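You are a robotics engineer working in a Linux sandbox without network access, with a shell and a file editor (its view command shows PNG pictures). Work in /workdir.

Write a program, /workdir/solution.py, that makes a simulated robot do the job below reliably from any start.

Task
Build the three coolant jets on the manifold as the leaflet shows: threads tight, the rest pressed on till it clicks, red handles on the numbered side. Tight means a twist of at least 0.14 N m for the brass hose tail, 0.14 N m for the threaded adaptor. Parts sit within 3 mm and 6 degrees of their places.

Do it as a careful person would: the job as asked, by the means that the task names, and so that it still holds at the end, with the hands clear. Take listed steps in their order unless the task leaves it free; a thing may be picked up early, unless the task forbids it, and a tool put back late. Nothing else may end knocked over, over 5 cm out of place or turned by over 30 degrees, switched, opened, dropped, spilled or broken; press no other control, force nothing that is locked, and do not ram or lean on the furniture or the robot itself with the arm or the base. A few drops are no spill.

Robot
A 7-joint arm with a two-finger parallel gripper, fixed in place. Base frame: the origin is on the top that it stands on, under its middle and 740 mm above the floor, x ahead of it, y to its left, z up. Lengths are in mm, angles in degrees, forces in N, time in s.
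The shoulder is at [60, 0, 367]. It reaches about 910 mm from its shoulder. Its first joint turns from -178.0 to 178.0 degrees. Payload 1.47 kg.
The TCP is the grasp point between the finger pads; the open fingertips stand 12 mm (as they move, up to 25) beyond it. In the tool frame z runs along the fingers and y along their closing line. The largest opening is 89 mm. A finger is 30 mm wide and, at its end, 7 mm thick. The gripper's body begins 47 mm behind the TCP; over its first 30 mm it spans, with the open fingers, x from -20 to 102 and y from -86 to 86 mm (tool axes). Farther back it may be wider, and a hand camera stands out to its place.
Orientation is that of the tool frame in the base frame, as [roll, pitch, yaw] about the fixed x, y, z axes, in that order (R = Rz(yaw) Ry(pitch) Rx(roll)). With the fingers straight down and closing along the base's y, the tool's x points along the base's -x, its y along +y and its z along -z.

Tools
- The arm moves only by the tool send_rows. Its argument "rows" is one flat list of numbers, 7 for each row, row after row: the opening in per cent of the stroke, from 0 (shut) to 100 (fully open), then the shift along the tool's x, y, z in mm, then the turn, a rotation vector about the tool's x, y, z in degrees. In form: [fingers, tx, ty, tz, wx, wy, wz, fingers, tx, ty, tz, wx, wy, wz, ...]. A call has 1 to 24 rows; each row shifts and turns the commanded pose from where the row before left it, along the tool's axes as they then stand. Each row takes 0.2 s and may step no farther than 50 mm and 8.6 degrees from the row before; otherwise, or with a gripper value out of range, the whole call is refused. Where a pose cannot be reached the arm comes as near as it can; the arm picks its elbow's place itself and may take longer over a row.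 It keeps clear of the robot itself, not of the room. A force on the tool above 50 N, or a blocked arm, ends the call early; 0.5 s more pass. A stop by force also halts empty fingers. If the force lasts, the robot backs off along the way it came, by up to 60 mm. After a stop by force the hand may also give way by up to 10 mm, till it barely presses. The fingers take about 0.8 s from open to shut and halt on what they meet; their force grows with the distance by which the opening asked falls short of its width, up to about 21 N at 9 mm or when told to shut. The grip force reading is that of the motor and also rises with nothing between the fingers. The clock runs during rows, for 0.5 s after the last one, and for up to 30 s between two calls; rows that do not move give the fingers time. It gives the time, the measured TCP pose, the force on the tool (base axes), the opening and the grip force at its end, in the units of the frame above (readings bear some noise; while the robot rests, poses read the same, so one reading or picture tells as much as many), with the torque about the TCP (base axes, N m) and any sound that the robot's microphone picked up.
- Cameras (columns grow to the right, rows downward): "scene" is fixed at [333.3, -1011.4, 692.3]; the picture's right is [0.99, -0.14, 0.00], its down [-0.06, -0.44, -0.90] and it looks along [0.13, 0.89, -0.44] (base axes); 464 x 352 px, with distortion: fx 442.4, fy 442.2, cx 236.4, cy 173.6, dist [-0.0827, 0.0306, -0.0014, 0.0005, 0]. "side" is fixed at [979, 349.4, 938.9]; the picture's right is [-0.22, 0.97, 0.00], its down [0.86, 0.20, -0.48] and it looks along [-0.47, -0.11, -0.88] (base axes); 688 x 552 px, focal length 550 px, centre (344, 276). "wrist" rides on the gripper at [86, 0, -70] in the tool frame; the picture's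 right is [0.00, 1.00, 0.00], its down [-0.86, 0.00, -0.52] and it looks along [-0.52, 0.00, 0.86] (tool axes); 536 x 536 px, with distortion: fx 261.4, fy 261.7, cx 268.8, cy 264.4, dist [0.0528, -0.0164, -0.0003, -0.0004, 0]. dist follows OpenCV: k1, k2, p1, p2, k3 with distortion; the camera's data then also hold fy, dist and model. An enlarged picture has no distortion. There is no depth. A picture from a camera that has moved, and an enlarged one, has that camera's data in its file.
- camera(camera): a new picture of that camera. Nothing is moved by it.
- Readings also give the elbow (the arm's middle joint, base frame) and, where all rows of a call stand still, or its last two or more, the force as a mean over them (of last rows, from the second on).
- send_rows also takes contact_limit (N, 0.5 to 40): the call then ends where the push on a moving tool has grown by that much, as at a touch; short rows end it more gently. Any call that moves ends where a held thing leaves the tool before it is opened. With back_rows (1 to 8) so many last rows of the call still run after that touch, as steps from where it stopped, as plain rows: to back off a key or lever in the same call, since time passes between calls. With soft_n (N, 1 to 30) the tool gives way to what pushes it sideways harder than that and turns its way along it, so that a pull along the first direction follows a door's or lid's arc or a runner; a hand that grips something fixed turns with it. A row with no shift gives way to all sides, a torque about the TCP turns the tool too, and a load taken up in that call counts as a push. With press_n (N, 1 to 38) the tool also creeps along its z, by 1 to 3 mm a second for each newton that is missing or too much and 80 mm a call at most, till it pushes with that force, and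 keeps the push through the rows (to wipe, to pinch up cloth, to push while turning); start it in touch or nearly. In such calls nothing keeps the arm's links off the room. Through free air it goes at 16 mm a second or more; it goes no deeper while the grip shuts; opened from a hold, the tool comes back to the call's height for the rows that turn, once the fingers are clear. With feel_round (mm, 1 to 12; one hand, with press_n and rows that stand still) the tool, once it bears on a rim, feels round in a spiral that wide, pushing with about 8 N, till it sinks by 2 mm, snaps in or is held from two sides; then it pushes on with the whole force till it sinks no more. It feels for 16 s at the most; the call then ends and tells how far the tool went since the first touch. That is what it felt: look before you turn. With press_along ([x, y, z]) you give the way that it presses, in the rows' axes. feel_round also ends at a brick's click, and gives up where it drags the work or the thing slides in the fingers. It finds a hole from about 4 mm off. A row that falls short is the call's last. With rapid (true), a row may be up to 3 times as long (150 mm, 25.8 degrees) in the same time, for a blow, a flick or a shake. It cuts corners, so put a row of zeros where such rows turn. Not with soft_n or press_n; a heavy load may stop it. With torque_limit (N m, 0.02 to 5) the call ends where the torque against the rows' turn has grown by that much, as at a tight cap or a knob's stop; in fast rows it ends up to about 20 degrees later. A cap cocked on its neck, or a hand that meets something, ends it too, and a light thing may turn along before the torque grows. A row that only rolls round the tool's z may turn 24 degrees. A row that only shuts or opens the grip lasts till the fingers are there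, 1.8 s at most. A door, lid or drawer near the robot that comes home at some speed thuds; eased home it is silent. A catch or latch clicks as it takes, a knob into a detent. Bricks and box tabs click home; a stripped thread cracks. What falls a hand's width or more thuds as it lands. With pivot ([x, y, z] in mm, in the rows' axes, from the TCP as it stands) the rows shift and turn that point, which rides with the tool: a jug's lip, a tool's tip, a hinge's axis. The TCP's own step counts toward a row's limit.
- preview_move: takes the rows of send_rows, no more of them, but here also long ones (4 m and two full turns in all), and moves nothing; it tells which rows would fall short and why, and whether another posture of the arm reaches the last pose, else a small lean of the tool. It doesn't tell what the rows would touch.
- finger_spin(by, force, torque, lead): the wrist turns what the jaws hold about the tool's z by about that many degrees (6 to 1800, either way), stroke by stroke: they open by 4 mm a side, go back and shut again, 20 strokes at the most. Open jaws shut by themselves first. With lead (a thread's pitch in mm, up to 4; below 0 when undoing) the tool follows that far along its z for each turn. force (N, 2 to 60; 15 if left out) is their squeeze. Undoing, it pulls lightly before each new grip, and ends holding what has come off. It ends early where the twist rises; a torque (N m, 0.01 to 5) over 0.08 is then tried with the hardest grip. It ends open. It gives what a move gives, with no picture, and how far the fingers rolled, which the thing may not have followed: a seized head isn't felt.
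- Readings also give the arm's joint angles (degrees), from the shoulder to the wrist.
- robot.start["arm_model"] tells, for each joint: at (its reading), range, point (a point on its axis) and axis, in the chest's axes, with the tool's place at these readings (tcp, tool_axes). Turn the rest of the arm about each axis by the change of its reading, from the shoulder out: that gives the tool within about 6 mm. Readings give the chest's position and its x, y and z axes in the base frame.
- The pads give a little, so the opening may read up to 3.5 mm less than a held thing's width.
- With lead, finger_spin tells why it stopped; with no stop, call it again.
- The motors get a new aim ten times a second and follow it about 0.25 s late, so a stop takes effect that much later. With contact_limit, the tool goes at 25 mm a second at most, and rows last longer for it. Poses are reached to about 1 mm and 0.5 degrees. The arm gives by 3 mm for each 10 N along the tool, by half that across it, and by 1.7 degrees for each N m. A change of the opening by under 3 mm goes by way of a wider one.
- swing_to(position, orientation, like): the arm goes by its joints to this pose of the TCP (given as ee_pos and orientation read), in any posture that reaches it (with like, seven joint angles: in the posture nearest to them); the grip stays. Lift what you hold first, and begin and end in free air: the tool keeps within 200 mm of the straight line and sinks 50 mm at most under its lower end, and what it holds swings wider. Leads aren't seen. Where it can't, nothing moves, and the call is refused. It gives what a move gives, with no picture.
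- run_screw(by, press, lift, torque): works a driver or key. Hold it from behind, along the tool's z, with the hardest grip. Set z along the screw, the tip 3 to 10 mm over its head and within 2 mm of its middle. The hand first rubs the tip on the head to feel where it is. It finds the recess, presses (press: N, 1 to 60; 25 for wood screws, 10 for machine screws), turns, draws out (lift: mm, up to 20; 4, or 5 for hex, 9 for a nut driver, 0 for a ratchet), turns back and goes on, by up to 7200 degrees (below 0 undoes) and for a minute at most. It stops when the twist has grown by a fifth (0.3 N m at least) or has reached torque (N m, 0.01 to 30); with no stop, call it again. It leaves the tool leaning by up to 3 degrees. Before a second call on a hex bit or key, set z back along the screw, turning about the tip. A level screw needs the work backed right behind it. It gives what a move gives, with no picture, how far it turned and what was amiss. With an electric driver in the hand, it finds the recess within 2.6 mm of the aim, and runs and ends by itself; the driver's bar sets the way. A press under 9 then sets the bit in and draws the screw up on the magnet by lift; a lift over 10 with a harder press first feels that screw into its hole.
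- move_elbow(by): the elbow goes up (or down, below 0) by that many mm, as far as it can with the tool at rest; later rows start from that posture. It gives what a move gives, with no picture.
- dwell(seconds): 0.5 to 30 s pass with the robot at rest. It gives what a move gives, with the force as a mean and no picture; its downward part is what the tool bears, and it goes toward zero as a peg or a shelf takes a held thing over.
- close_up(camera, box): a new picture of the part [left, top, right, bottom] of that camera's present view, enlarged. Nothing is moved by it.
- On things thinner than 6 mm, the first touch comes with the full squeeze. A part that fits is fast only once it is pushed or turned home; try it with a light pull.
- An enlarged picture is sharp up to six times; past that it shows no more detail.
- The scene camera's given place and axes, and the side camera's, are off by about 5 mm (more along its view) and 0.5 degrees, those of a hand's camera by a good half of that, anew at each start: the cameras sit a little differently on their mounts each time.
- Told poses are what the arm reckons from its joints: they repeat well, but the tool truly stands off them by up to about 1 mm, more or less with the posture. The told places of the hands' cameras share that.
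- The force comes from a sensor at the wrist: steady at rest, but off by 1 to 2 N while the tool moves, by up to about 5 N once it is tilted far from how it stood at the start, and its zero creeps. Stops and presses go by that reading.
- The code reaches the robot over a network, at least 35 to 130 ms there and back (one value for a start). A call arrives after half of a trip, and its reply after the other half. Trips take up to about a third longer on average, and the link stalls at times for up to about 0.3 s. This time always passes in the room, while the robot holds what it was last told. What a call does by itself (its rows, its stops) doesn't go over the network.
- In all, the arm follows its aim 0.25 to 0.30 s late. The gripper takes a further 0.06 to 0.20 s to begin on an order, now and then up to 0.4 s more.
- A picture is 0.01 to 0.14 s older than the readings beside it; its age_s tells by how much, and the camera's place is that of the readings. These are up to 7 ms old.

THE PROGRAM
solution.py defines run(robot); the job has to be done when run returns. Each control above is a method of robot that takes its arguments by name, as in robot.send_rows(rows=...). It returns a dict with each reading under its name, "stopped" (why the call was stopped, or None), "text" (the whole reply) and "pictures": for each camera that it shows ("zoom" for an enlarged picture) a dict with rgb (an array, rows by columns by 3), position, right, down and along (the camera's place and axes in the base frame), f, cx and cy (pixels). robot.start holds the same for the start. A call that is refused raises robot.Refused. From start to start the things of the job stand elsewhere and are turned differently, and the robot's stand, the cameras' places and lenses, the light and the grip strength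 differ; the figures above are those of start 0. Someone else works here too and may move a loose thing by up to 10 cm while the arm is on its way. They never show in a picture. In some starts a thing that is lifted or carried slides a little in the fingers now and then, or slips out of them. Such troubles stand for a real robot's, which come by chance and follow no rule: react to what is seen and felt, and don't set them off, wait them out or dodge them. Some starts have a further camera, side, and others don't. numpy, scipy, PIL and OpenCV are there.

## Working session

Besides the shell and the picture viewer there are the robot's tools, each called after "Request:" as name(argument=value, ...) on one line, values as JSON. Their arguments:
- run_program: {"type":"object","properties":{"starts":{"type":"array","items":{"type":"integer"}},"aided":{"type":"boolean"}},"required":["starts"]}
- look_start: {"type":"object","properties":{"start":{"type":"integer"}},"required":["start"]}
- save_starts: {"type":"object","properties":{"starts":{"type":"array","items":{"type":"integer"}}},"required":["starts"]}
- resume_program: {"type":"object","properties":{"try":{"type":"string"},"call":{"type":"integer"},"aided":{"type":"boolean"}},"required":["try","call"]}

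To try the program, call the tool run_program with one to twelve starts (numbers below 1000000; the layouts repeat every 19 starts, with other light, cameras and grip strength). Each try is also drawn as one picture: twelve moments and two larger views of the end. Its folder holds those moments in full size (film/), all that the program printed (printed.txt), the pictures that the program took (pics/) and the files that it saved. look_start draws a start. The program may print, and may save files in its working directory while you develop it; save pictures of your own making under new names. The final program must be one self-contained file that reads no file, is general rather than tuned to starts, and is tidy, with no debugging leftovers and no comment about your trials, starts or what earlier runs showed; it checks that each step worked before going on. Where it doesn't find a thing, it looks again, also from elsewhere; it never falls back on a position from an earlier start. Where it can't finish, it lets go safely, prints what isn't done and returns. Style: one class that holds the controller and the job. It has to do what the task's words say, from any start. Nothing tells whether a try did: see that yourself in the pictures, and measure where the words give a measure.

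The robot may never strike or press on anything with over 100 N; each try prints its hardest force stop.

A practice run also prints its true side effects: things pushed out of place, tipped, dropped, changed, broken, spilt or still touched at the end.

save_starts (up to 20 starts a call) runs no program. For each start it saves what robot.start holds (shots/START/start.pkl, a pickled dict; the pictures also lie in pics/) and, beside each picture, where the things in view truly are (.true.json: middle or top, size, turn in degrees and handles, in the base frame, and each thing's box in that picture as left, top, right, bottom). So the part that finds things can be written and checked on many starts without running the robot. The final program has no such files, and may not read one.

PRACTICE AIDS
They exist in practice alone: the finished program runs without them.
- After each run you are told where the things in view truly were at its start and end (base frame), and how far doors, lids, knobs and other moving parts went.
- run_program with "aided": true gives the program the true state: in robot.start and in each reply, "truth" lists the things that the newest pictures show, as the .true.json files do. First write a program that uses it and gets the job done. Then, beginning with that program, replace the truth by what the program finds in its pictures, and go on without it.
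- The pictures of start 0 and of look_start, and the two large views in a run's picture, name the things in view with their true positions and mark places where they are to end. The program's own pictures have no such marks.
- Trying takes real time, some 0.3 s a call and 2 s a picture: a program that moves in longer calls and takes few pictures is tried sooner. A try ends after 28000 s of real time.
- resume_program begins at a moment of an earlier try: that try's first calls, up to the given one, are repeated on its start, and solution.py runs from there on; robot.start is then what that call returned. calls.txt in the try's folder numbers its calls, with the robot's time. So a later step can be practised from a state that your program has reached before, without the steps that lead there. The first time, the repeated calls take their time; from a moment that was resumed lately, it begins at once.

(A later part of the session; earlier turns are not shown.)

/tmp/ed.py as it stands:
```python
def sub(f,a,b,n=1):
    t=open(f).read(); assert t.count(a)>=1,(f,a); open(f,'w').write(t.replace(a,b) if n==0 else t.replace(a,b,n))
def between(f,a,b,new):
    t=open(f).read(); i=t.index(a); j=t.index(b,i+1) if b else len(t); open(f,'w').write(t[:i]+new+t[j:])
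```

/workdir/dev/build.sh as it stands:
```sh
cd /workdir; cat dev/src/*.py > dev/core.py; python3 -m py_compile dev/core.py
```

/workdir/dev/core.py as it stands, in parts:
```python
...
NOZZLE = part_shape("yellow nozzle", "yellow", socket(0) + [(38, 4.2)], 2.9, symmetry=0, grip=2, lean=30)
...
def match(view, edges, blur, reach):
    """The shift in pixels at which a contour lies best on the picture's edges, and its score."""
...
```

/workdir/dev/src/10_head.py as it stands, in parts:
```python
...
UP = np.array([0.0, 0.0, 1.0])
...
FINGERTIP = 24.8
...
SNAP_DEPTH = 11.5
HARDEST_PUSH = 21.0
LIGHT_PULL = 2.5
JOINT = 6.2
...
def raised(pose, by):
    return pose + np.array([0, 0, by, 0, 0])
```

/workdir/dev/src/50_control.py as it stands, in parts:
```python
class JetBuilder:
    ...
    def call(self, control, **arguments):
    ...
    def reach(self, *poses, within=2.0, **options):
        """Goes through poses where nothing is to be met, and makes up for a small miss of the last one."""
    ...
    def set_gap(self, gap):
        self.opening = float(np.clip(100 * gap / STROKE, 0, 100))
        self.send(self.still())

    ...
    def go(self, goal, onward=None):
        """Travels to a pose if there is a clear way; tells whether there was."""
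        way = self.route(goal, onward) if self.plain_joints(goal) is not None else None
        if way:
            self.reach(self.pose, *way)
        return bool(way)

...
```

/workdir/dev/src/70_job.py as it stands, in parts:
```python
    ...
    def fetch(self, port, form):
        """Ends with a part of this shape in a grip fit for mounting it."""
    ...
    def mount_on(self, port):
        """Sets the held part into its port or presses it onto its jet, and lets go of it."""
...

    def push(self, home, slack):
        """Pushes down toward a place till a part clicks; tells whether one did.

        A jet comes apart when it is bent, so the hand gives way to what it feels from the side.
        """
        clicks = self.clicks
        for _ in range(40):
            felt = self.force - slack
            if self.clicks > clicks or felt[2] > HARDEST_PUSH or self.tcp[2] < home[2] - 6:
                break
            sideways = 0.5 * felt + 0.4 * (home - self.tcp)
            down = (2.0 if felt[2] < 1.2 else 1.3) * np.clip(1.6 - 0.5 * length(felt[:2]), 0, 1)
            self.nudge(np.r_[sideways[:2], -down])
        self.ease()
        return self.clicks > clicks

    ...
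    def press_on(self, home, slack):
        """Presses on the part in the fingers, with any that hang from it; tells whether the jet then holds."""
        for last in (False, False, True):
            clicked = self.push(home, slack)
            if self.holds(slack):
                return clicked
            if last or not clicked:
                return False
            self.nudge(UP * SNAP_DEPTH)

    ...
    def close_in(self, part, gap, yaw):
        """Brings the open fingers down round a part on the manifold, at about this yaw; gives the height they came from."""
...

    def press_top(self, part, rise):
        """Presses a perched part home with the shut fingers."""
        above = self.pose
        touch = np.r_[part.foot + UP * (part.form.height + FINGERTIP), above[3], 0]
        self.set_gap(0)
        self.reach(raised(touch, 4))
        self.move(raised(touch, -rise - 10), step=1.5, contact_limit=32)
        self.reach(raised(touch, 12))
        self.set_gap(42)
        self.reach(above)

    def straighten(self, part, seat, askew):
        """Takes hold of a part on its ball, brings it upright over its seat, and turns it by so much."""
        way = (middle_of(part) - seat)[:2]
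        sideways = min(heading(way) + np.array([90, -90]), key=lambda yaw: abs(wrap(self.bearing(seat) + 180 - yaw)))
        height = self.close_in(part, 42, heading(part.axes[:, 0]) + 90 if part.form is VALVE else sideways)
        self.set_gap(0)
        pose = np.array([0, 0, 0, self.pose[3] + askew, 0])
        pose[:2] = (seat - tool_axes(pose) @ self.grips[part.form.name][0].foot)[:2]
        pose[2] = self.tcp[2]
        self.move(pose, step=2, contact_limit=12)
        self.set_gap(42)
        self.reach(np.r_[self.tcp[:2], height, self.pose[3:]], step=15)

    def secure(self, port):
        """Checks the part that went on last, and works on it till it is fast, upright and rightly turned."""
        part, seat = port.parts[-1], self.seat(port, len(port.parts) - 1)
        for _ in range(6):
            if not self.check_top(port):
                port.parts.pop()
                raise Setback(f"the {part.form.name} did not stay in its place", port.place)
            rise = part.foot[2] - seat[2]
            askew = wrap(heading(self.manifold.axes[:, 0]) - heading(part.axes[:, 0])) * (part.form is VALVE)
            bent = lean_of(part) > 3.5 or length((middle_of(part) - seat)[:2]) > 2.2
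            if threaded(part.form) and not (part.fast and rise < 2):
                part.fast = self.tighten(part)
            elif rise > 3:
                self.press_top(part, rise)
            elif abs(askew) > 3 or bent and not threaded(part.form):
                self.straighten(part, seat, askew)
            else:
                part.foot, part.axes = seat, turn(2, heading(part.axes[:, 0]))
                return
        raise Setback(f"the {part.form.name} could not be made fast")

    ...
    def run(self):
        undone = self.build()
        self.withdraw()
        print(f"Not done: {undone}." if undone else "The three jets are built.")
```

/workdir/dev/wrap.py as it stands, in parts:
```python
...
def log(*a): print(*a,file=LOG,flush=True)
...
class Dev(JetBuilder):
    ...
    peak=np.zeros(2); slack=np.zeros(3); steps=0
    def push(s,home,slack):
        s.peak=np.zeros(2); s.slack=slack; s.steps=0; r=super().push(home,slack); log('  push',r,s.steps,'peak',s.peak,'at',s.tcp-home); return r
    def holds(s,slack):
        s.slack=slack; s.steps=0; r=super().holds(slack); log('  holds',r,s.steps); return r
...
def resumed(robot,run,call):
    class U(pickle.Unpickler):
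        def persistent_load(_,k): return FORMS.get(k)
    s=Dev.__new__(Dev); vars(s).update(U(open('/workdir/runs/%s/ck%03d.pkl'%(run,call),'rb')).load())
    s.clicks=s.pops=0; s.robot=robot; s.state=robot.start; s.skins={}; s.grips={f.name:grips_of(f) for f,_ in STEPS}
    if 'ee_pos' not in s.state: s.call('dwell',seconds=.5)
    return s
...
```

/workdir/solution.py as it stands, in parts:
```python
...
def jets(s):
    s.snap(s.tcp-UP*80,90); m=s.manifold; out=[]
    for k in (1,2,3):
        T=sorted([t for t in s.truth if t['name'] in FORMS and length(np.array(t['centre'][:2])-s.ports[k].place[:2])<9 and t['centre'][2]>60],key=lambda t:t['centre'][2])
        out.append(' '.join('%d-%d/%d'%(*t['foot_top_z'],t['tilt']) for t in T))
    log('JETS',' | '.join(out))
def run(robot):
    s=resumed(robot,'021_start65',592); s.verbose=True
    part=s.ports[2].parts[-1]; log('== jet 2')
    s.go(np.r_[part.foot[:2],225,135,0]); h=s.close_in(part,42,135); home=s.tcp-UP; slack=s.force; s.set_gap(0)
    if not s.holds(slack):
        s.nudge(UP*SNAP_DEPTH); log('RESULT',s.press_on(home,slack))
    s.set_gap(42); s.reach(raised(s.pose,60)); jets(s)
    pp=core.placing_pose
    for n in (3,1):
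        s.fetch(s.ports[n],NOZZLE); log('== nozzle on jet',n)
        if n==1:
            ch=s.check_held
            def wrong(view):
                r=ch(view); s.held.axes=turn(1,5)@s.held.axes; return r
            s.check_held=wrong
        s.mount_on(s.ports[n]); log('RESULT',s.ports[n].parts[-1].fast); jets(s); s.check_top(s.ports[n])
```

```bash
cd /workdir; cut -c1-150 runs/024_start65/log.txt
```

```text
== jet 2
      n [0. 0. 1.] [480.4 197.4 158.4] [-0.5 -0.2  0.5] [ 1. -7. -1.]
      n [0. 0. 1.] [480.4 197.4 159.4] [-0.3 -0.1  0.5] [ 0. -5. -1.]
      n [0. 0. 1.] [480.4 197.4 160. ] [-0.3 -0.1  0.1] [ 0. -5. -2.]
      n [0. 0. 1.] [480.3 197.5 160.9] [-0.5  0.   0.2] [-2. -7. -2.]
      n [-0.3 -0.4 -0.8] [480.3 197.5 160.8] [-0.5 -0.1  0.1] [-1. -7. -2.]
  holds False 5
      n [ 0.   0.  11.5] [479.7 197.1 172.1] [-0.4 -0.2  0.2] [ 1. -6. -2.]
      n [ 0.3  0.1 -2. ] [480.8 197.1 170.8] [-0.5 -0.2  0.3] [ 1. -8. -2.]
      n [-0.2  0.1 -2. ] [480.6 197.2 168.3] [-0.5 -0.3  0.3] [ 3. -8. -2.]
      n [-0.1  0.  -2. ] [479.6 197.4 165.9] [-0.4 -0.1  0.3] [ 0. -6. -2.]
      n [ 0.3  0.1 -2. ] [480.7 197.3 163.7] [-0.7 -0.2  0.2] [ 1. -4. -2.]
      n [-0.3  0.  -2. ] [480.4 197.4 162.7] [-0.7 -0.3  0.4] [ 5. -7. -1.]
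      n [-0.1 -0.  -2. ] [480.1 197.2 160.3] [-0.4 -0.2  0.3] [ 0. -7. -2.]
      n [ 0.1  0.1 -2. ] [480.  197.2 158.1] [-0.6 -0.3  0.4] [ 3. -9. -2.]
      n [ 0.1  0.  -2. ] [480.2 197.4 157.1] [-0.7 -0.5  3. ] [ 0. -4. -1.]
      n [-0.1 -0.1 -1.3] [480.5 197.6 155.9] [-0.6 -0.3  2.9] [-1. -4. -1.]
      n [-0.1 -0.1 -1.3] [480.3 197.4 155.8] [-0.5 -0.1  4.6] [ 2. -8. -2.]
      n [-0.   0.1 -1.3] [480.8 197.7 155.8] [-1.6 -0.8  7. ] [-3.  3. -1.]
      n [-0.8 -0.4 -1.2] [480.7 197.5 155.7] [-1.5 -0.6  8.4] [-2.  3. -1.]
      n [-0.7 -0.2 -1.3] [480.5 197.7 155.6] [-1.5 -1.1 11.6] [-8.  6. -1.]
      n [-0.6 -0.6 -1.2] [480.5 197.4 155.6] [-1.7 -0.7 13.3] [-1.  8. -2.]
      n [-0.7 -0.2 -1.2] [480.3 197.5 155.5] [-1.2 -0.8 14.4] [-4.  3. -2.]
      n [-0.4 -0.3 -1.3] [480.2 197.2 155.5] [-1.3 -0.2 16. ] [ 1.  2. -2.]
      n [-0.4  0.1 -1.3] [480.5 197.1 155.4] [-1.6 -0.1 17.7] [ 1.  6. -2.]
      n [-0.6  0.2 -1.3] [480.8 197.3 155.2] [-1.7 -0.7 20.8] [ 0.  6. -2.]
      n [-0.8 -0.2 -1.2] [480.8 197.7 155.1] [-1.4 -1.2 22.5] [-4.  3. -2.]
      n [ 5.6  1.8 12.5] [480.9 197.2 155.6] [-0.3  0.5  3.2] [11. -9. -2.]
  push False 20 peak [ 1.4 21.9] at [ 0.5 -0.2 -0.8]
      n [0. 0. 1.] [480.9 197.4 155.7] [-0.1  0.2  1.3] [ 10. -10.  -2.]
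      n [0. 0. 1.] [480.7 197.5 157.2] [-0.3  0.1  1.5] [ 3. -7. -2.]
      n [0. 0. 1.] [480.8 197.4 157.9] [-0.1  0.6  0.5] [  9. -11.  -3.]
      n [0. 0. 1.] [480.8 197.5 158.7] [0.  0.3 0.1] [ 7. -8. -2.]
      n [ 0.  -0.2 -0.4] [480.9 197.5 158.8] [-0.2  0.2  0.2] [ 7. -8. -2.]
  holds False 5
RESULT False
JETS 51-102/0 90-143/0 131-163/0 | 52-103/0 91-144/0 132-164/0 | 52-103/0 91-144/0 132-164/0
 pick v83 #641 [744.3 299.    0. ] 0.94 err [ 0.3 -0.   0. ] yaw 0/-138.0 tilt 0.0/0 | pose [195.  12.] gt 12 RELAY gap 25.6 foot [-12.2   0.1  26.7]
 held v84 0.86 moved [ 0.3 -0.   0.1] J [32, 46, 5, 96, -7, 27, 4] err [-0.4 -0.   0. ] yaw 22/-116.0 tilt 0.4/0
 put #648 [572.9 381.6   0. ]
 pick v85 #656 [572.7 381.1   0. ] 0.95 err [-0.3 -0.9  0. ] yaw 0/-116.0 tilt 0.0/0 | pose [210.   0.] gt 0 direct gap 24.8 foot [ 0.1 -0.  27.3]
== nozzle on jet 3
 held v86 0.89 moved [ 0.2  0.1 -0.4] J [36, 19, -9, 111, 4, 50, 70] err [ 0.2 -0.1 -0.3] yaw -75/169.0 tilt 0.3/0
      n [ 0.2 -0.2 -2. ] [529.5 248.2 191.3] [-0.5 -0.2  0.6] [ 1. -8. -2.]
      n [-0.1 -0.1 -2. ] [529.6 248.3 189.2] [-0.4 -0.3  0.6] [ 1. -7. -2.]
      n [-0.1 -0.2 -2. ] [529.9 248.3 187.6] [-0.5 -0.2  1.9] [ 0. -8. -2.]
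      n [-0.2 -0.1 -1.3] [529.3 248.3 186.9] [-0.3 -0.3  2.7] [ 1. -6. -2.]
      n [ 0.1 -0.2 -1.3] [529.3 247.5 186.2] [-0.5 -0.3  3.8] [ 2. -7. -2.]
      n [ 0.   0.1 -1.3] [529.8 247.8 184.4] [-0.5 -0.5  3.7] [ 3. -7. -2.]
      n [-0.2 -0.1 -1.3] [529.6 248.3 184.4] [-0.5 -0.4  4.4] [ 0. -8. -2.]
      n [-0.1 -0.2 -1.3] [530.3 247.6 184.3] [-0.5 -0.3  5.7] [ 2. -5. -1.]
      n [-0.4  0.1 -1.3] [530.1 248.6 183.7] [-0.6 -0.6  7. ] [ 1. -9. -2.]
      n [-0.4 -0.4 -1.3] [529.9 248.2 183.5] [-0.5 -0.2  8.3] [ 2. -8. -2.]
      n [-0.2 -0.1 -1.3] [530.  248.2 182.9] [-0.4 -0.2  9.5] [ 0. -6. -2.]
      n [-0.2 -0.1 -1.3] [530.3 248.8 182.5] [-0.5 -0.4 10.7] [ 0. -6. -2.]
      n [-0.4 -0.4 -1.3] [529.9 247.8 182. ] [-0.5 -0.2 11.9] [ 0. -8. -3.]
      n [-0.2  0.1 -1.3] [530.2 248.1 181.6] [-0.6 -0.4 13.1] [ 2. -9. -2.]
   #675 send_r [529.5, 248.3, 178.3] [-0.4, -0.3, 10.7] 24.8 ['heard: snap']
      n [-0.4 -0.1 -1.3] [529.5 248.3 178.3] [-0.4 -0.3 10.7] [ 1. -6. -2.]
      n [3.  2.  6.9] [529.3 248.2 178.5] [-0.2 -0.1  1.8] [ 2. -9. -3.]
  push True 16 peak [ 0.4 12.4] at [0.1 0.2 0.1]
      n [0. 0. 1.] [529.6 248.4 179.8] [-0.5 -0.4  1.5] [ 1. -6. -2.]
      n [0. 0. 1.] [529.5 248.3 180.9] [-0.3 -0.2  0.1] [ 1. -4. -2.]
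      n [0. 0. 1.] [529.7 248.3 181.8] [-0.4 -0.2  0.1] [ 1. -6. -2.]
      n [0.2 0.  0.5] [529.6 248.3 181.7] [-0.4 -0.1  0.1] [-1. -6. -2.]
  holds False 4
      n [ 0.   0.  11.5] [529.6 248.6 193.6] [-0.4 -0.3  0.2] [ 4. -7. -2.]
      n [-0.1 -0.3 -2. ] [529.8 248.5 191.5] [-0.4 -0.2  0.2] [ 0. -6. -3.]
      n [-0.1 -0.2 -2. ] [529.7 248.6 189.1] [-0.4 -0.1  0.1] [ 0. -5. -2.]
      n [-0.1 -0.2 -2. ] [529.7 247.4 187.2] [-0.4 -0.1  0.2] [-1. -6. -2.]
      n [-0.1  0.3 -2. ] [529.9 248.5 186.2] [-0.4 -0.2  0.3] [ 1. -6. -2.]
      n [-0.2 -0.2 -2. ] [529.7 247.7 183.8] [-0.4 -0.2  0.3] [ 1. -7. -2.]
      n [-0.1  0.1 -2. ] [529.  248.6 181.6] [ 0.2 -0.4  0.4] [-4. -9. -3.]
      n [ 0.5 -0.3 -2. ] [529.8 247.5 180. ] [-0.4  0.   1.3] [ 1. -5. -2.]
      n [-0.1  0.3 -2. ] [530.  248.2 179.5] [-0.1 -0.3  3.6] [-1. -7. -2.]
      n [-0.1 -0.1 -1.3] [529.8 248.4 178.3] [-0.1 -0.5  3.8] [-4. -5. -2.]
      n [ 0.  -0.3 -1.3] [530.3 248.3 178.2] [-0.7 -0.2  5.6] [ 2. -1. -1.]
      n [-0.5 -0.1 -1.3] [530.5 248.3 178.1] [-0.5 -0.2  6.9] [ 3. -1. -2.]
      n [-0.5 -0.1 -1.3] [530.5 248.7 178. ] [-0.6 -0.6  9.5] [-1. -6. -2.]
      n [-0.5 -0.5 -1.3] [530.8 248.5 177.9] [-0.4 -0.4 10.6] [ 1. -3. -2.]
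      n [-0.5 -0.3 -1.3] [530.6 248.7 177.7] [-0.5 -0.4 12. ] [ 0. -4. -2.]
      n [-0.5 -0.4 -1.3] [530.8 247.8 177.4] [-0.4 -0.5 13.1] [ 3. -3. -1.]
      n [-0.5 -0.1 -1.3] [530.5 248.6 177.4] [-0.3 -0.6 15.1] [ 1. -3. -2.]
      n [-0.4 -0.4 -1.3] [530.4 248.8 177.4] [-0.5 -0.6 16.2] [-1. -4. -2.]
      n [-0.4 -0.5 -1.3] [530.9 248.3 177.2] [-0.9 -0.4 19. ] [-3.  0. -2.]
      n [-0.8 -0.2 -1.3] [530.8 248.2 177.2] [-0.8 -0.4 20.4] [-3. -1. -2.]
      n [-0.7 -0.2 -1.3] [530.1 248.4 177. ] [-0.6 -0.6 21.7] [-5. -4. -2.]
      n [-0.4 -0.4 -1.3] [529.9 247.8 176.9] [-0.2 -0.5 23. ] [-3. -6. -2.]
      n [ 6.4  3.7 16.5] [530.  247.9 177.6] [-0.5 -0.1  2.5] [ 0. -3. -2.]
  push False 22 peak [ 0.8 22.3] at [ 0.8 -0.1 -0.8]
      n [0. 0. 1.] [529.9 247.9 177.7] [-0.2 -0.1  1.2] [ 1. -5. -3.]
      n [0. 0. 1.] [529.9 248.5 179.1] [-0.3 -0.1  0.7] [-2. -4. -1.]
      n [0. 0. 1.] [529.8 248.6 180. ] [-0.3 -0.1  0.2] [-2. -4. -2.]
      n [0. 0. 1.] [529.8 248.5 180.9] [-0.2 -0.1  0.1] [ 0. -2. -2.]
      n [-0.1  0.7  0. ] [530.1 249.5 180.4] [-0.3 -0.7  0.2] [-5. -3. -1.]
  holds False 5
RESULT False
JETS 51-102/0 90-143/0 131-163/0 | 52-103/0 91-144/0 132-164/0 | 52-103/0 91-144/0 132-164/0 152-190/0
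 top v88 #712 (0.95, array([0. , 0. , 1.4]), 'err [ 0.2 -0.3  0.9] yaw 0/171.0 tilt 0.2/0')
 pick v89 #720 [805.9 277.4   0. ] 0.93 err [-0.1 -0.6  0. ] yaw 0/147.0 tilt 0.0/0 | pose [195.  24.] gt 24 RELAY gap 25.6 foot [-13.2  -0.   27.9]
 held v90 0.88 moved [ 0.6  0.1 -0.2] J [33, 42, 2, 108, -11, 5, 9] err [ 0.2 -0.4  0.5] yaw 22/168.0 tilt 0.4/0
 put #727 [573.2 382.3   0. ]
 pick v91 #735 [572.4 382.    0. ] 0.95 err [-0.6  0.   0. ] yaw 0/169.0 tilt 0.0/0 | pose [210.   0.] gt 0 direct gap 25.2 foot [-0.  -0.  26.9]
== nozzle on jet 1
 held v92 0.88 moved [ 0.1  0.2 -0.2] J [25, -3, -3, 141, -1, 43, 67] err [-0.8 -0.4 -0. ] yaw -75/94.0 tilt 0.2/0
      n [-0.1  0.  -2. ] [431.8 147.6 190.8] [-0.4 -0.4  0.7] [ 3. -7. -2.]
      n [ 0.2 -0.2 -2. ] [432.3 147.3 188.1] [-0.4 -0.1  0.5] [-1. -7. -2.]
      n [ 0.   0.1 -2. ] [432.3 147.4 186.9] [-0.3 -0.2  0.5] [ 0. -5. -2.]
      n [ 0.1  0.  -2. ] [432.6 147.4 185.3] [-0.9 -0.7  2.9] [ 2. -4. -2.]
      n [-0.3 -0.2 -1.3] [432.9 147.3 184.8] [-1.4 -0.8  4.3] [ 1. -2. -1.]
      n [-0.7 -0.2 -1.3] [432.8 147.4 184.4] [-1.3 -1.4  6.5] [ 0. -2. -1.]
      n [-0.6 -0.6 -1.1] [432.8 147.1 184.3] [-0.9 -0.4  6.6] [ 2. -4. -2.]
      n [-0.4  0.  -1.3] [432.1 147.1 184. ] [-0.2 -0.4  7.9] [ 3. -3. -2.]
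      n [ 0.2  0.  -1.3] [432.9 147.1 182.4] [-1.8 -0.5 10.4] [-1. -4. -1.]
      n [-0.9 -0.  -1.1] [432.4 147.4 182.2] [-0.3 -0.7 11.6] [-2. -4. -1.]
      n [ 0.1 -0.2 -1.3] [432.7 147.4 181.7] [-1.4 -1.2 13.2] [-4. -2. -2.]
      n [-0.6 -0.5 -1.2] [432.5 147.  181.6] [-0.5 -0.4 13.5] [-2. -3. -2.]
   #752 send_r [431.9, 147.0, 179.5] [0.1, 0.2, 10.7] 25.2 ['heard: snap']
      n [-0.1  0.1 -1.3] [431.9 147.  179.5] [ 0.1  0.2 10.7] [ 3. -5. -1.]
      n [2.4 1.4 5.9] [432.  147.2 179.5] [0.3 0.2 1.1] [  5. -10.  -2.]
  push True 14 peak [ 1.5 12.9] at [-0.5 -0.1  1.3]
      n [0. 0. 1.] [431.9 147.2 179.5] [ 0.7  0.2 -1.7] [  4. -10.  -2.]
      n [0. 0. 1.] [431.8 147.2 179.5] [ 1.1  0.3 -4.9] [  1. -11.  -2.]
      n [-0.1  0.2 -2. ] [432.1 147.3 179.5] [-0.2 -0.3  0. ] [-1. -4. -1.]
  holds True 3
RESULT True
JETS 51-102/0 90-143/0 131-163/0 151-192/5 | 52-103/0 91-144/0 132-164/0 | 52-103/0 91-144/0 132-164/0 152-190/0
 top v94 #760 (0.95, array([-0.2,  0.5,  0.8]), 'err [-0.  -0.2 -0.7] yaw 0/94.0 tilt 4.9/5')
```

```bash
cd /workdir/dev; python3 - <<'E'
import sys; sys.path.insert(0,'/tmp')
from ed import *
J='src/70_job.py'; C='src/50_control.py'; H='src/10_head.py'
sub(J,'def push(self, home, slack):','def push(self, home, slack, hardest):')
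sub(J,'felt[2] > HARDEST_PUSH','felt[2] > hardest')
sub(J,'self.push(home, slack)','self.push(home, slack, 20)')
sub(H,'HARDEST_PUSH = 21.0\n','')
between(J,'    def press_top','    def straighten','''    def press_top(self, part, rise):
        """Presses a perched part home with the shut fingers; tells whether it clicked."""
        above = self.pose
        touch = np.r_[part.foot + UP * (part.form.height + FINGERTIP), above[3], 0]
        self.set_gap(0)
        self.reach(raised(touch, 3), within=0.8)
        clicked = self.push(touch[:3] - UP * rise, self.force, 35)
        self.reach(raised(touch, 12))
        self.set_gap(42)
        self.reach(above)
        return clicked

''')
sub(J,'''            elif rise > 3:
                self.press_top(part, rise)''','''            elif not part.fast:
                part.fast = self.press_top(part, rise)''')
sub('wrap.py','def push(s,home,slack):','def push(s,home,slack,hardest):')
sub('wrap.py','super().push(home,slack)','super().push(home,slack,hardest)')
E
sh build.sh; python3 - <<'E'
t=open('/workdir/solution.py').read()
t=t[:t.index('def run(robot)')]+'''def run(robot):
    s=resumed(robot,'021_start65',592); s.verbose=False
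    part=s.ports[2].parts[-1]; log('== jet 2')
    s.go(np.r_[part.foot[:2],225,135,0]); h=s.close_in(part,42,135); home=s.tcp-UP; slack=s.force; s.set_gap(0); p=s.pose
    s.reach(raised(p,45),step=10); s.call('dwell',seconds=3); s.reach(raised(p,14),step=10,within=.8); s.verbose=True
    log('RESULT',s.push(home,slack,20),s.holds(slack)); s.push(home,slack,3); s.verbose=False
    s.set_gap(42); s.reach(raised(s.pose,60)); jets(s)
    s.fetch(s.ports[1],NOZZLE); log('== nozzle on jet 1')
    s.press_on=lambda home,slack: s.push(home,slack,4)
    s.mount_on(s.ports[1]); jets(s); s.verbose=True; s.secure(s.ports[1]); s.verbose=False; jets(s)
    part=s.ports[3].parts[-1]; log('== jet 3')
    s.go(np.r_[part.foot[:2],235,135,0]); s.verbose=True; s.press_top(part,1); jets(s)
'''
open('/workdir/solution.py','w').write(t)
E
```

```text
(no output)
```

Request:
resume_program(try="021_start65", call=592, aided=true)

```text
start 65: the program ran to its end; ended at 1413 s after 133 calls; force stops 0; side effects: none; picture: runs/025_start65/film.png
truly, at the start (base frame, mm): brass hose tail middle [605.0, 307.0, 12.0], turned 133.0 degrees; threaded adaptor middle [692.0, 223.0, 18.0], turned 27.0 degrees; threaded adaptor middle [645.0, 335.0, 18.0], turned -32.0 degrees; threaded adaptor middle [621.0, 217.0, 18.0], turned 165.0 degrees; coolant valve middle [583.0, 54.0, 25.0], turned 37.0 degrees; coolant valve middle [518.0, 7.0, 25.0], turned -106.0 degrees; coolant valve middle [280.0, 85.0, 25.0], turned 42.0 degrees; long grey hose piece middle [373.0, -70.0, 26.0], turned -136.0 degrees; long grey hose piece middle [381.0, -128.0, 26.0], turned -138.0 degrees; long grey hose piece middle [373.0, 3.0, 26.0], turned -66.0 degrees; short green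 hose piece middle [386.0, 184.0, 16.0], turned -128.0 degrees; short green hose piece middle [696.0, 401.0, 16.0], turned 69.0 degrees; short green hose piece middle [422.0, 308.0, 16.0], turned -76.0 degrees; yellow nozzle middle [484.0, 375.0, 19.0], turned -92.0 degrees; yellow nozzle middle [744.0, 299.0, 19.0], turned -138.0 degrees; yellow nozzle middle [806.0, 278.0, 19.0], turned 147.0 degrees
truly, at the end (base frame, mm): brass hose tail middle [382.0, 99.0, 49.0], turned 2.0 degrees; threaded adaptor middle [481.0, 198.0, 44.0], turned 120.0 degrees; threaded adaptor middle [530.0, 248.0, 44.0], turned -1.0 degrees; threaded adaptor middle [431.0, 149.0, 44.0], turned -179.0 degrees; coolant valve middle [483.0, 195.0, 76.0], turned 43.0 degrees; coolant valve middle [434.0, 146.0, 76.0], turned 45.0 degrees; coolant valve middle [534.0, 244.0, 76.0], turned 44.0 degrees; long grey hose piece middle [431.0, 149.0, 116.0], turned 172.0 degrees; long grey hose piece middle [531.0, 248.0, 116.0], turned -146.0 degrees; long grey hose piece middle [481.0, 198.0, 116.0], turned 175.0 degrees; short green hose piece middle [481.0, 198.0, 147.0], turned 28.0 degrees; short green hose piece middle [531.0, 248.0, 147.0], turned -2.0 degrees; short green hose piece middle [431.0, 149.0, 147.0], turned -166.0 degrees; yellow nozzle middle [484.0, 375.0, 19.0], turned -92.0 degrees; yellow nozzle middle [431.0, 148.0, 172.0], turned 170.0 degrees; yellow nozzle middle [806.0, 278.0, 19.0], turned 147.0 degrees
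```

```bash
cd /workdir; cut -c1-130 runs/025_start65/log.txt | awk '/^      n/{k++; if(k%2) next} {print}'
```

```text
== jet 2
      n [-0.1  0.  -2. ] [480.2 197.7 167.6] [-0.4  0.   0.3] [-2. -6. -2.]
      n [-0.1 -0.1 -2. ] [480.3 197.9 162.8] [-0.6 -0.3  0.3] [ 3. -9. -2.]
      n [-0.  -0.1 -2. ] [480.2 197.8 159.6] [-0.6 -0.1  0.3] [ 0. -9. -1.]
      n [-0.1 -0.1 -2. ] [480.6 197.8 157. ] [-1.1 -0.6  3.4] [ 0.  0. -2.]
      n [-0.1 -0.1 -1.3] [480.2 197.5 155.5] [-0.8 -0.3  5.6] [ 3. -4. -2.]
      n [-0.6 -0.1 -1.3] [480.3 197.8 155.4] [-1.2 -0.8  9.2] [-4.  0. -2.]
      n [-0.9 -0.2 -1. ] [480.  197.6 155.3] [-1.  -0.7 12.2] [-2.  0. -2.]
      n [-0.6 -0.5 -1.1] [480.2 197.6 155.2] [-1.4 -0.6 17. ] [-1.  4. -2.]
      n [-0.6 -0.4 -1.2] [480.1 197.3 154.9] [-1.  -0.5 20.1] [ 1.  0. -2.]
      n [ 5.6  2.7 13.4] [480.8 197.4 155.5] [-0.2 -0.1  1.8] [ 6. -6. -2.]
  push False 20 peak [ 1.7 21.3] at [ 0.6 -0.3 -1.6]
      n [0. 0. 1.] [480.7 197.5 156.9] [-0.4 -0.2  1.6] [ 1. -5. -3.]
      n [0. 0. 1.] [480.9 197.7 158.6] [-0.5 -0.1  0.2] [ 1. -6. -2.]
  holds False 5
RESULT False False
      n [-0.3 -0.1 -2. ] [481.1 197.7 156.9] [-0.6 -0.2  1.4] [ 1. -8. -2.]
      n [-0.3 -0.4 -1.3] [480.4 197.6 155.4] [-0.4 -0.2  3.8] [ 2. -5. -2.]
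  push False 4 peak [0.6 3.1] at [ 0.3 -0.1 -1.5]
JETS 51-102/0 90-143/0 131-163/0 | 51-101/0 90-142/0 131-163/0 | 52-103/0 91-144/0 132-164/0
 pick v83 #642 [744.4 298.8   0. ] 0.95 err [ 0.4 -0.2  0. ] yaw 0/-138.0 tilt 0.0/0 | pose [195.  12.] gt 12 RELAY gap 25.6 foot 
 held v84 0.86 moved [ 0.5  0.  -1. ] J [32, 45, 5, 96, -6, 27, 4] err [-0.3 -0.4  0.5] yaw 22/-116.0 tilt 0.2/0
 put #649 [572.4 382.    0. ]
 pick v85 #657 [572.1 381.8   0. ] 0.94 err [ 0.1 -0.2  0. ] yaw 0/-116.0 tilt 0.0/0 | pose [210.   0.] gt 0 direct gap 24.8 foot 
== nozzle on jet 1
 held v86 0.90 moved [-0.1  0.  -0.1] J [30, -4, -8, 141, -1, 42, 67] err [-0.3 -0.3 -0.6] yaw -75/170.0 tilt 0.2/0
  push False 7 peak [0.6 4.1] at [0.  0.3 6.3]
JETS 51-102/0 90-143/0 131-163/0 158-196/0 | 51-101/0 90-142/0 131-163/0 | 52-103/0 91-144/0 132-164/0
 top v88 #674 (0.94, array([0.1, 0.1, 6.1]), 'err [ 0.3 -0.5 -0.4] yaw 0/170.0 tilt 0.3/0')
      n [-0.1 -0.  -2. ] [431.3 148.7 221.1] [-0.4 -0.1  0.7] [ 0. -7. -2.]
      n [-0.   0.  -1.3] [431.9 149.  219.9] [-0.7 -0.3  5. ] [ 1. -6. -3.]
      n [-0.2  0.1 -1.3] [431.8 149.5 219.5] [-0.4 -0.3  7.9] [ 0. -3. -2.]
      n [-0.1 -0.2 -1.3] [432.4 148.5 218.3] [-0.7  0.  10.6] [-1. -2. -2.]
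      n [-0.3 -0.1 -1.3] [432.1 148.7 217.4] [-0.6 -0.4 12.9] [ 1. -2. -2.]
   #686 send_r [430.5, 148.8, 215.0] [-0.2, -0.3, 10.6] 0.0 ['heard: snap']
      n [1.6 0.7 6. ] [430.1 148.6 215.1] [ 0.1 -0.1  1.5] [ 3. -7. -1.]
  push True 11 peak [ 0.5 12.2] at [-1.2 -0.   0.8]
 top v89 #691 (0.96, array([ 0. , -0.1,  1.2]), 'err [-0.2  0.3 -0.3] yaw -0/170.0 tilt 1.4/1')
JETS 51-102/0 90-143/0 131-163/0 152-191/1 | 51-101/0 90-142/0 131-163/0 | 52-103/0 91-144/0 132-164/0
== jet 3
      n [ 0.3 -0.2 -2. ] [531.1 248.  188.6] [-0.5 -0.1  3.2] [ 1. -2. -2.]
      n [-0.2 -0.1 -1.3] [530.9 248.1 186.9] [-0.4 -0.3  5.2] [-3. -2. -2.]
      n [-0.5 -0.1 -1.3] [530.9 247.8 186.8] [-0.4 -0.1  8. ] [-2.  1. -2.]
      n [-0.4  0.1 -1.3] [531.8 248.4 186.8] [-0.8 -0.4 12.1] [-1. -1. -2.]
      n [-0.4 -0.4 -1.3] [531.2 247.9 186.6] [-0.8 -0.2 14.8] [ 2.  2. -2.]
      n [-0.5 -0.2 -1.3] [531.  248.6 186.5] [-0.7 -0.5 18.9] [-7.  3. -2.]
      n [-0.5 -0.5 -1.3] [530.9 247.8 186.5] [-0.9 -0.1 21.8] [ 0.  5. -2.]
      n [-0.4 -0.5 -1.3] [530.9 248.3 186.4] [-1.  -0.5 26.1] [-3.  6. -2.]
      n [-0.6 -0.2 -1.3] [530.6 247.7 186.4] [-1.1 -0.2 28.6] [ 0.  6. -2.]
      n [-0.7 -0.1 -1.3] [531.1 248.3 186.3] [-1.2 -0.6 32.9] [-4. 11. -2.]
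      n [-0.4 -0.5 -1.3] [530.2 247.7 186.4] [-1.1 -0.3 35.2] [ 0.  8. -2.]
      n [10.6  5.7 26.9] [531.3 248.4 187.1] [-0.3 -0.3  2.2] [ 0. -3. -2.]
  push False 24 peak [ 0.9 37.7] at [1.1 0.8 0.3]
JETS 51-102/0 90-143/0 131-163/0 152-191/1 | 51-101/0 90-142/0 131-163/0 | 51-101/0 90-142/0 131-163/0
```

```bash
cd /workdir; python3 - <<'E'
import re,glob,numpy as np
for f in sorted(glob.glob('runs/01[2-9]*/log.txt')+glob.glob('runs/02[01]*/log.txt')):
    n=0;slip=0;cur=''
    for l in open(f):
        if l.startswith('=='): cur=l.split('#')[0][3:].strip()
        if 'slipped out' in l: slip+=1
        m=re.match(r' held v(\d+) ([\d.]+) moved \[(.*?)\].*tilt ([\d.]+)/(\d+)',l)
        if m:
            n+=1; mv=np.array(m[3].split(),float)
            if np.abs(mv).max()>1.6 or int(m[5])>1: print('   ',f[5:16],cur,m[1],m[2],mv,m[4],m[5],l[l.index('err'):l.index('tilt')])
    print(f[5:16],'held',n,'slips',slip)
E
grep -h "left the tool" -B1 runs/0*/log.txt | cut -c1-160 | head -40
```

```text
    012_start0/ brass hose tail 0 14 0.64 [-1.7  0.3 -0.1] 0.8 1 err [ 0.6  0.9 -0.2] yaw -75/-135.0 
    012_start0/ threaded adaptor 1 19 0.74 [-1.7  0.8 -0.3] 1.9 2 err [ 1.3 -0.4  0.5] yaw -15/-15.0 
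012_start0/ held 2 slips 0
013_start0/ held 0 slips 0
    014_start0/ brass hose tail 0 14 0.68 [-1.7  0.6 -0.4] 0.6 0 err [0.5 0.6 0.5] yaw -75/-135.0 
014_start0/ held 1 slips 0
    014_start27 brass hose tail 0 14 0.68 [-3.7 -1.3  2.3] 99.6 97 err [ 0.6 -3.8 -1.6] yaw -56/-177.0 
    014_start27 brass hose tail 0 18 0.88 [-0.2 -1.2  0.5] 3.1 4 err [ 0.5 -1.4  0.9] yaw 105/-135.0 
    014_start27 threaded adaptor 1 26 0.73 [-0.6 -1.7 -0.5] 0.9 1 err [ 1.  -0.8  0.7] yaw -75/45.0 
    014_start27 threaded adaptor 3 34 0.68 [-1.4 -1.7 -0.2] 0.5 1 err [1.  0.5 0.5] yaw -15/-75.0 
014_start27 held 22 slips 1
015_start27 held 0 slips 0
    016_start38 threaded adaptor 2 22 0.72 [ 0.6 -0.   3.2] 1.5 1 err [ 0.8 -0.6  0.2] yaw 80/80.0 
016_start38 held 4 slips 0
016_start49 held 20 slips 0
    016_start50 brass hose tail 0 15 0.68 [-0.  -0.4  1. ] 3.1 2 err [ 1.  -0.2  0.8] yaw 164/-72.0 
    016_start50 coolant valve 2 54 0.65 [ 0.2 -0.4  1.9] 0.9 1 err [-0.7 -0.3 -0.3] yaw -8/-4.0 
    016_start50 short green hose piece 2 81 0.87 [ 1.7 -0.4 -0.6] 0.7 0 err [ 0.2 -0.4  0.7] yaw -90/-100.0 
016_start50 held 23 slips 2
    016_start51 short green hose piece 1 66 0.89 [ 0.  -0.2 -3.3] 0.7 0 err [0.1 0.8 0.2] yaw 30/35.0 
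    016_start51 short green hose piece 3 75 0.76 [-0.9 -0.3  0. ] 2.4 2 err [-0.2  0.4  0.4] yaw 151/25.0 
016_start51 held 21 slips 2
017_start50 held 0 slips 0
018_start50 held 0 slips 0
019_start50 held 0 slips 0
    020_start60 threaded adaptor 1 25 0.76 [-2.1 -0.2  0.8] 94.1 94 err [-1.9  0.3 -1. ] yaw 82/108.0 
    020_start60 threaded adaptor 1 28 0.71 [-2.9 -0.2  2.3] 0.9 1 err [-2.4  1.3  0.3] yaw 172/167.0 
020_start60 held 8 slips 2
    021_start65 brass hose tail 0 14 0.82 [-2.4 -0.1  2.1] 97.7 97 err [-0.4 -1.5 -1. ] yaw -83/-178.0 
    021_start65 brass hose tail 0 16 0.63 [ 1.1 -1.   0.5] 0.9 4 err [-1.6 -0.2  0.8] yaw 121/-109.0 
    021_start65 long grey hose piece 2 53 0.84 [ 0.6 -0.   0. ] 2.8 2 err [-0.3  0.9 -0.5] yaw 127/-108.0 
    021_start65 short green hose piece 2 70 0.81 [0.5 0.2 0.3] 96.8 94 err [-0.  -0.6 -0.4] yaw -121/50.0 
    021_start65 short green hose piece 2 72 0.81 [ 1.9  0.8 -1.6] 11.4 12 err [-0.8 -1.   1.2] yaw 38/-123.0 
    021_start65 short green hose piece 2 73 0.86 [ 0.1 -0.2 -0. ] 11.6 12 err [0.7 1.  1.3] yaw -140/60.0 
    021_start65 yellow nozzle 1 87 0.95 [ 0.  -0.1 -0.9] 19.1 19 err [-0.1  0.3  0.4] yaw 127/71.0 
021_start65 held 27 slips 4
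   #64 send_rows [570.3, 413.8, 30.0] [0.4, -0.2, -0.1] 44.1 []
   #66 send_rows [572.7, 417.9, 56.2] [2.0, 0.6, 2.9] 0.0 ['stopped in row 3: the held thing left the tool; the commanded pose is now the measured one']
--
== brass hose tail 0 #39 t=89 real=121
   #48 send_r [517.3, 160.3, 98.6] [0.2, 0.0, 0.0] 0.0 ['stopped in row 6: the held thing left the tool']
--
 pick v78 #474 [419.7 523.3   0. ] 0.85 err [-0.3  0.3  0. ] yaw 0/20.0 tilt 0.0/0 | pose [225.   0.] gt 0 direct gap 25.5 foot [ 0.  -0.  26.1]
   #476 send_r [402.4, 410.6, 129.8] [0.9, -0.2, -0.1] 0.0 ['stopped in row 8: the held thing left the tool']
--
 pick v37 #214 [ 300.  -589.4   -0. ] 0.86 err [ 1.2 -0.   0.2] yaw -166/-159.0 tilt 0.0/0 | pose [103.9   0. ] gt 0 direct gap 22.8 foot [ 0.   0.  40.7]
   #216 send_r [274.8, -504.5, 169.4] [0.3, 0.0, -0.4] 0.0 ['heard: thud', 'stopped in row 9: the held thing left the tool']
```

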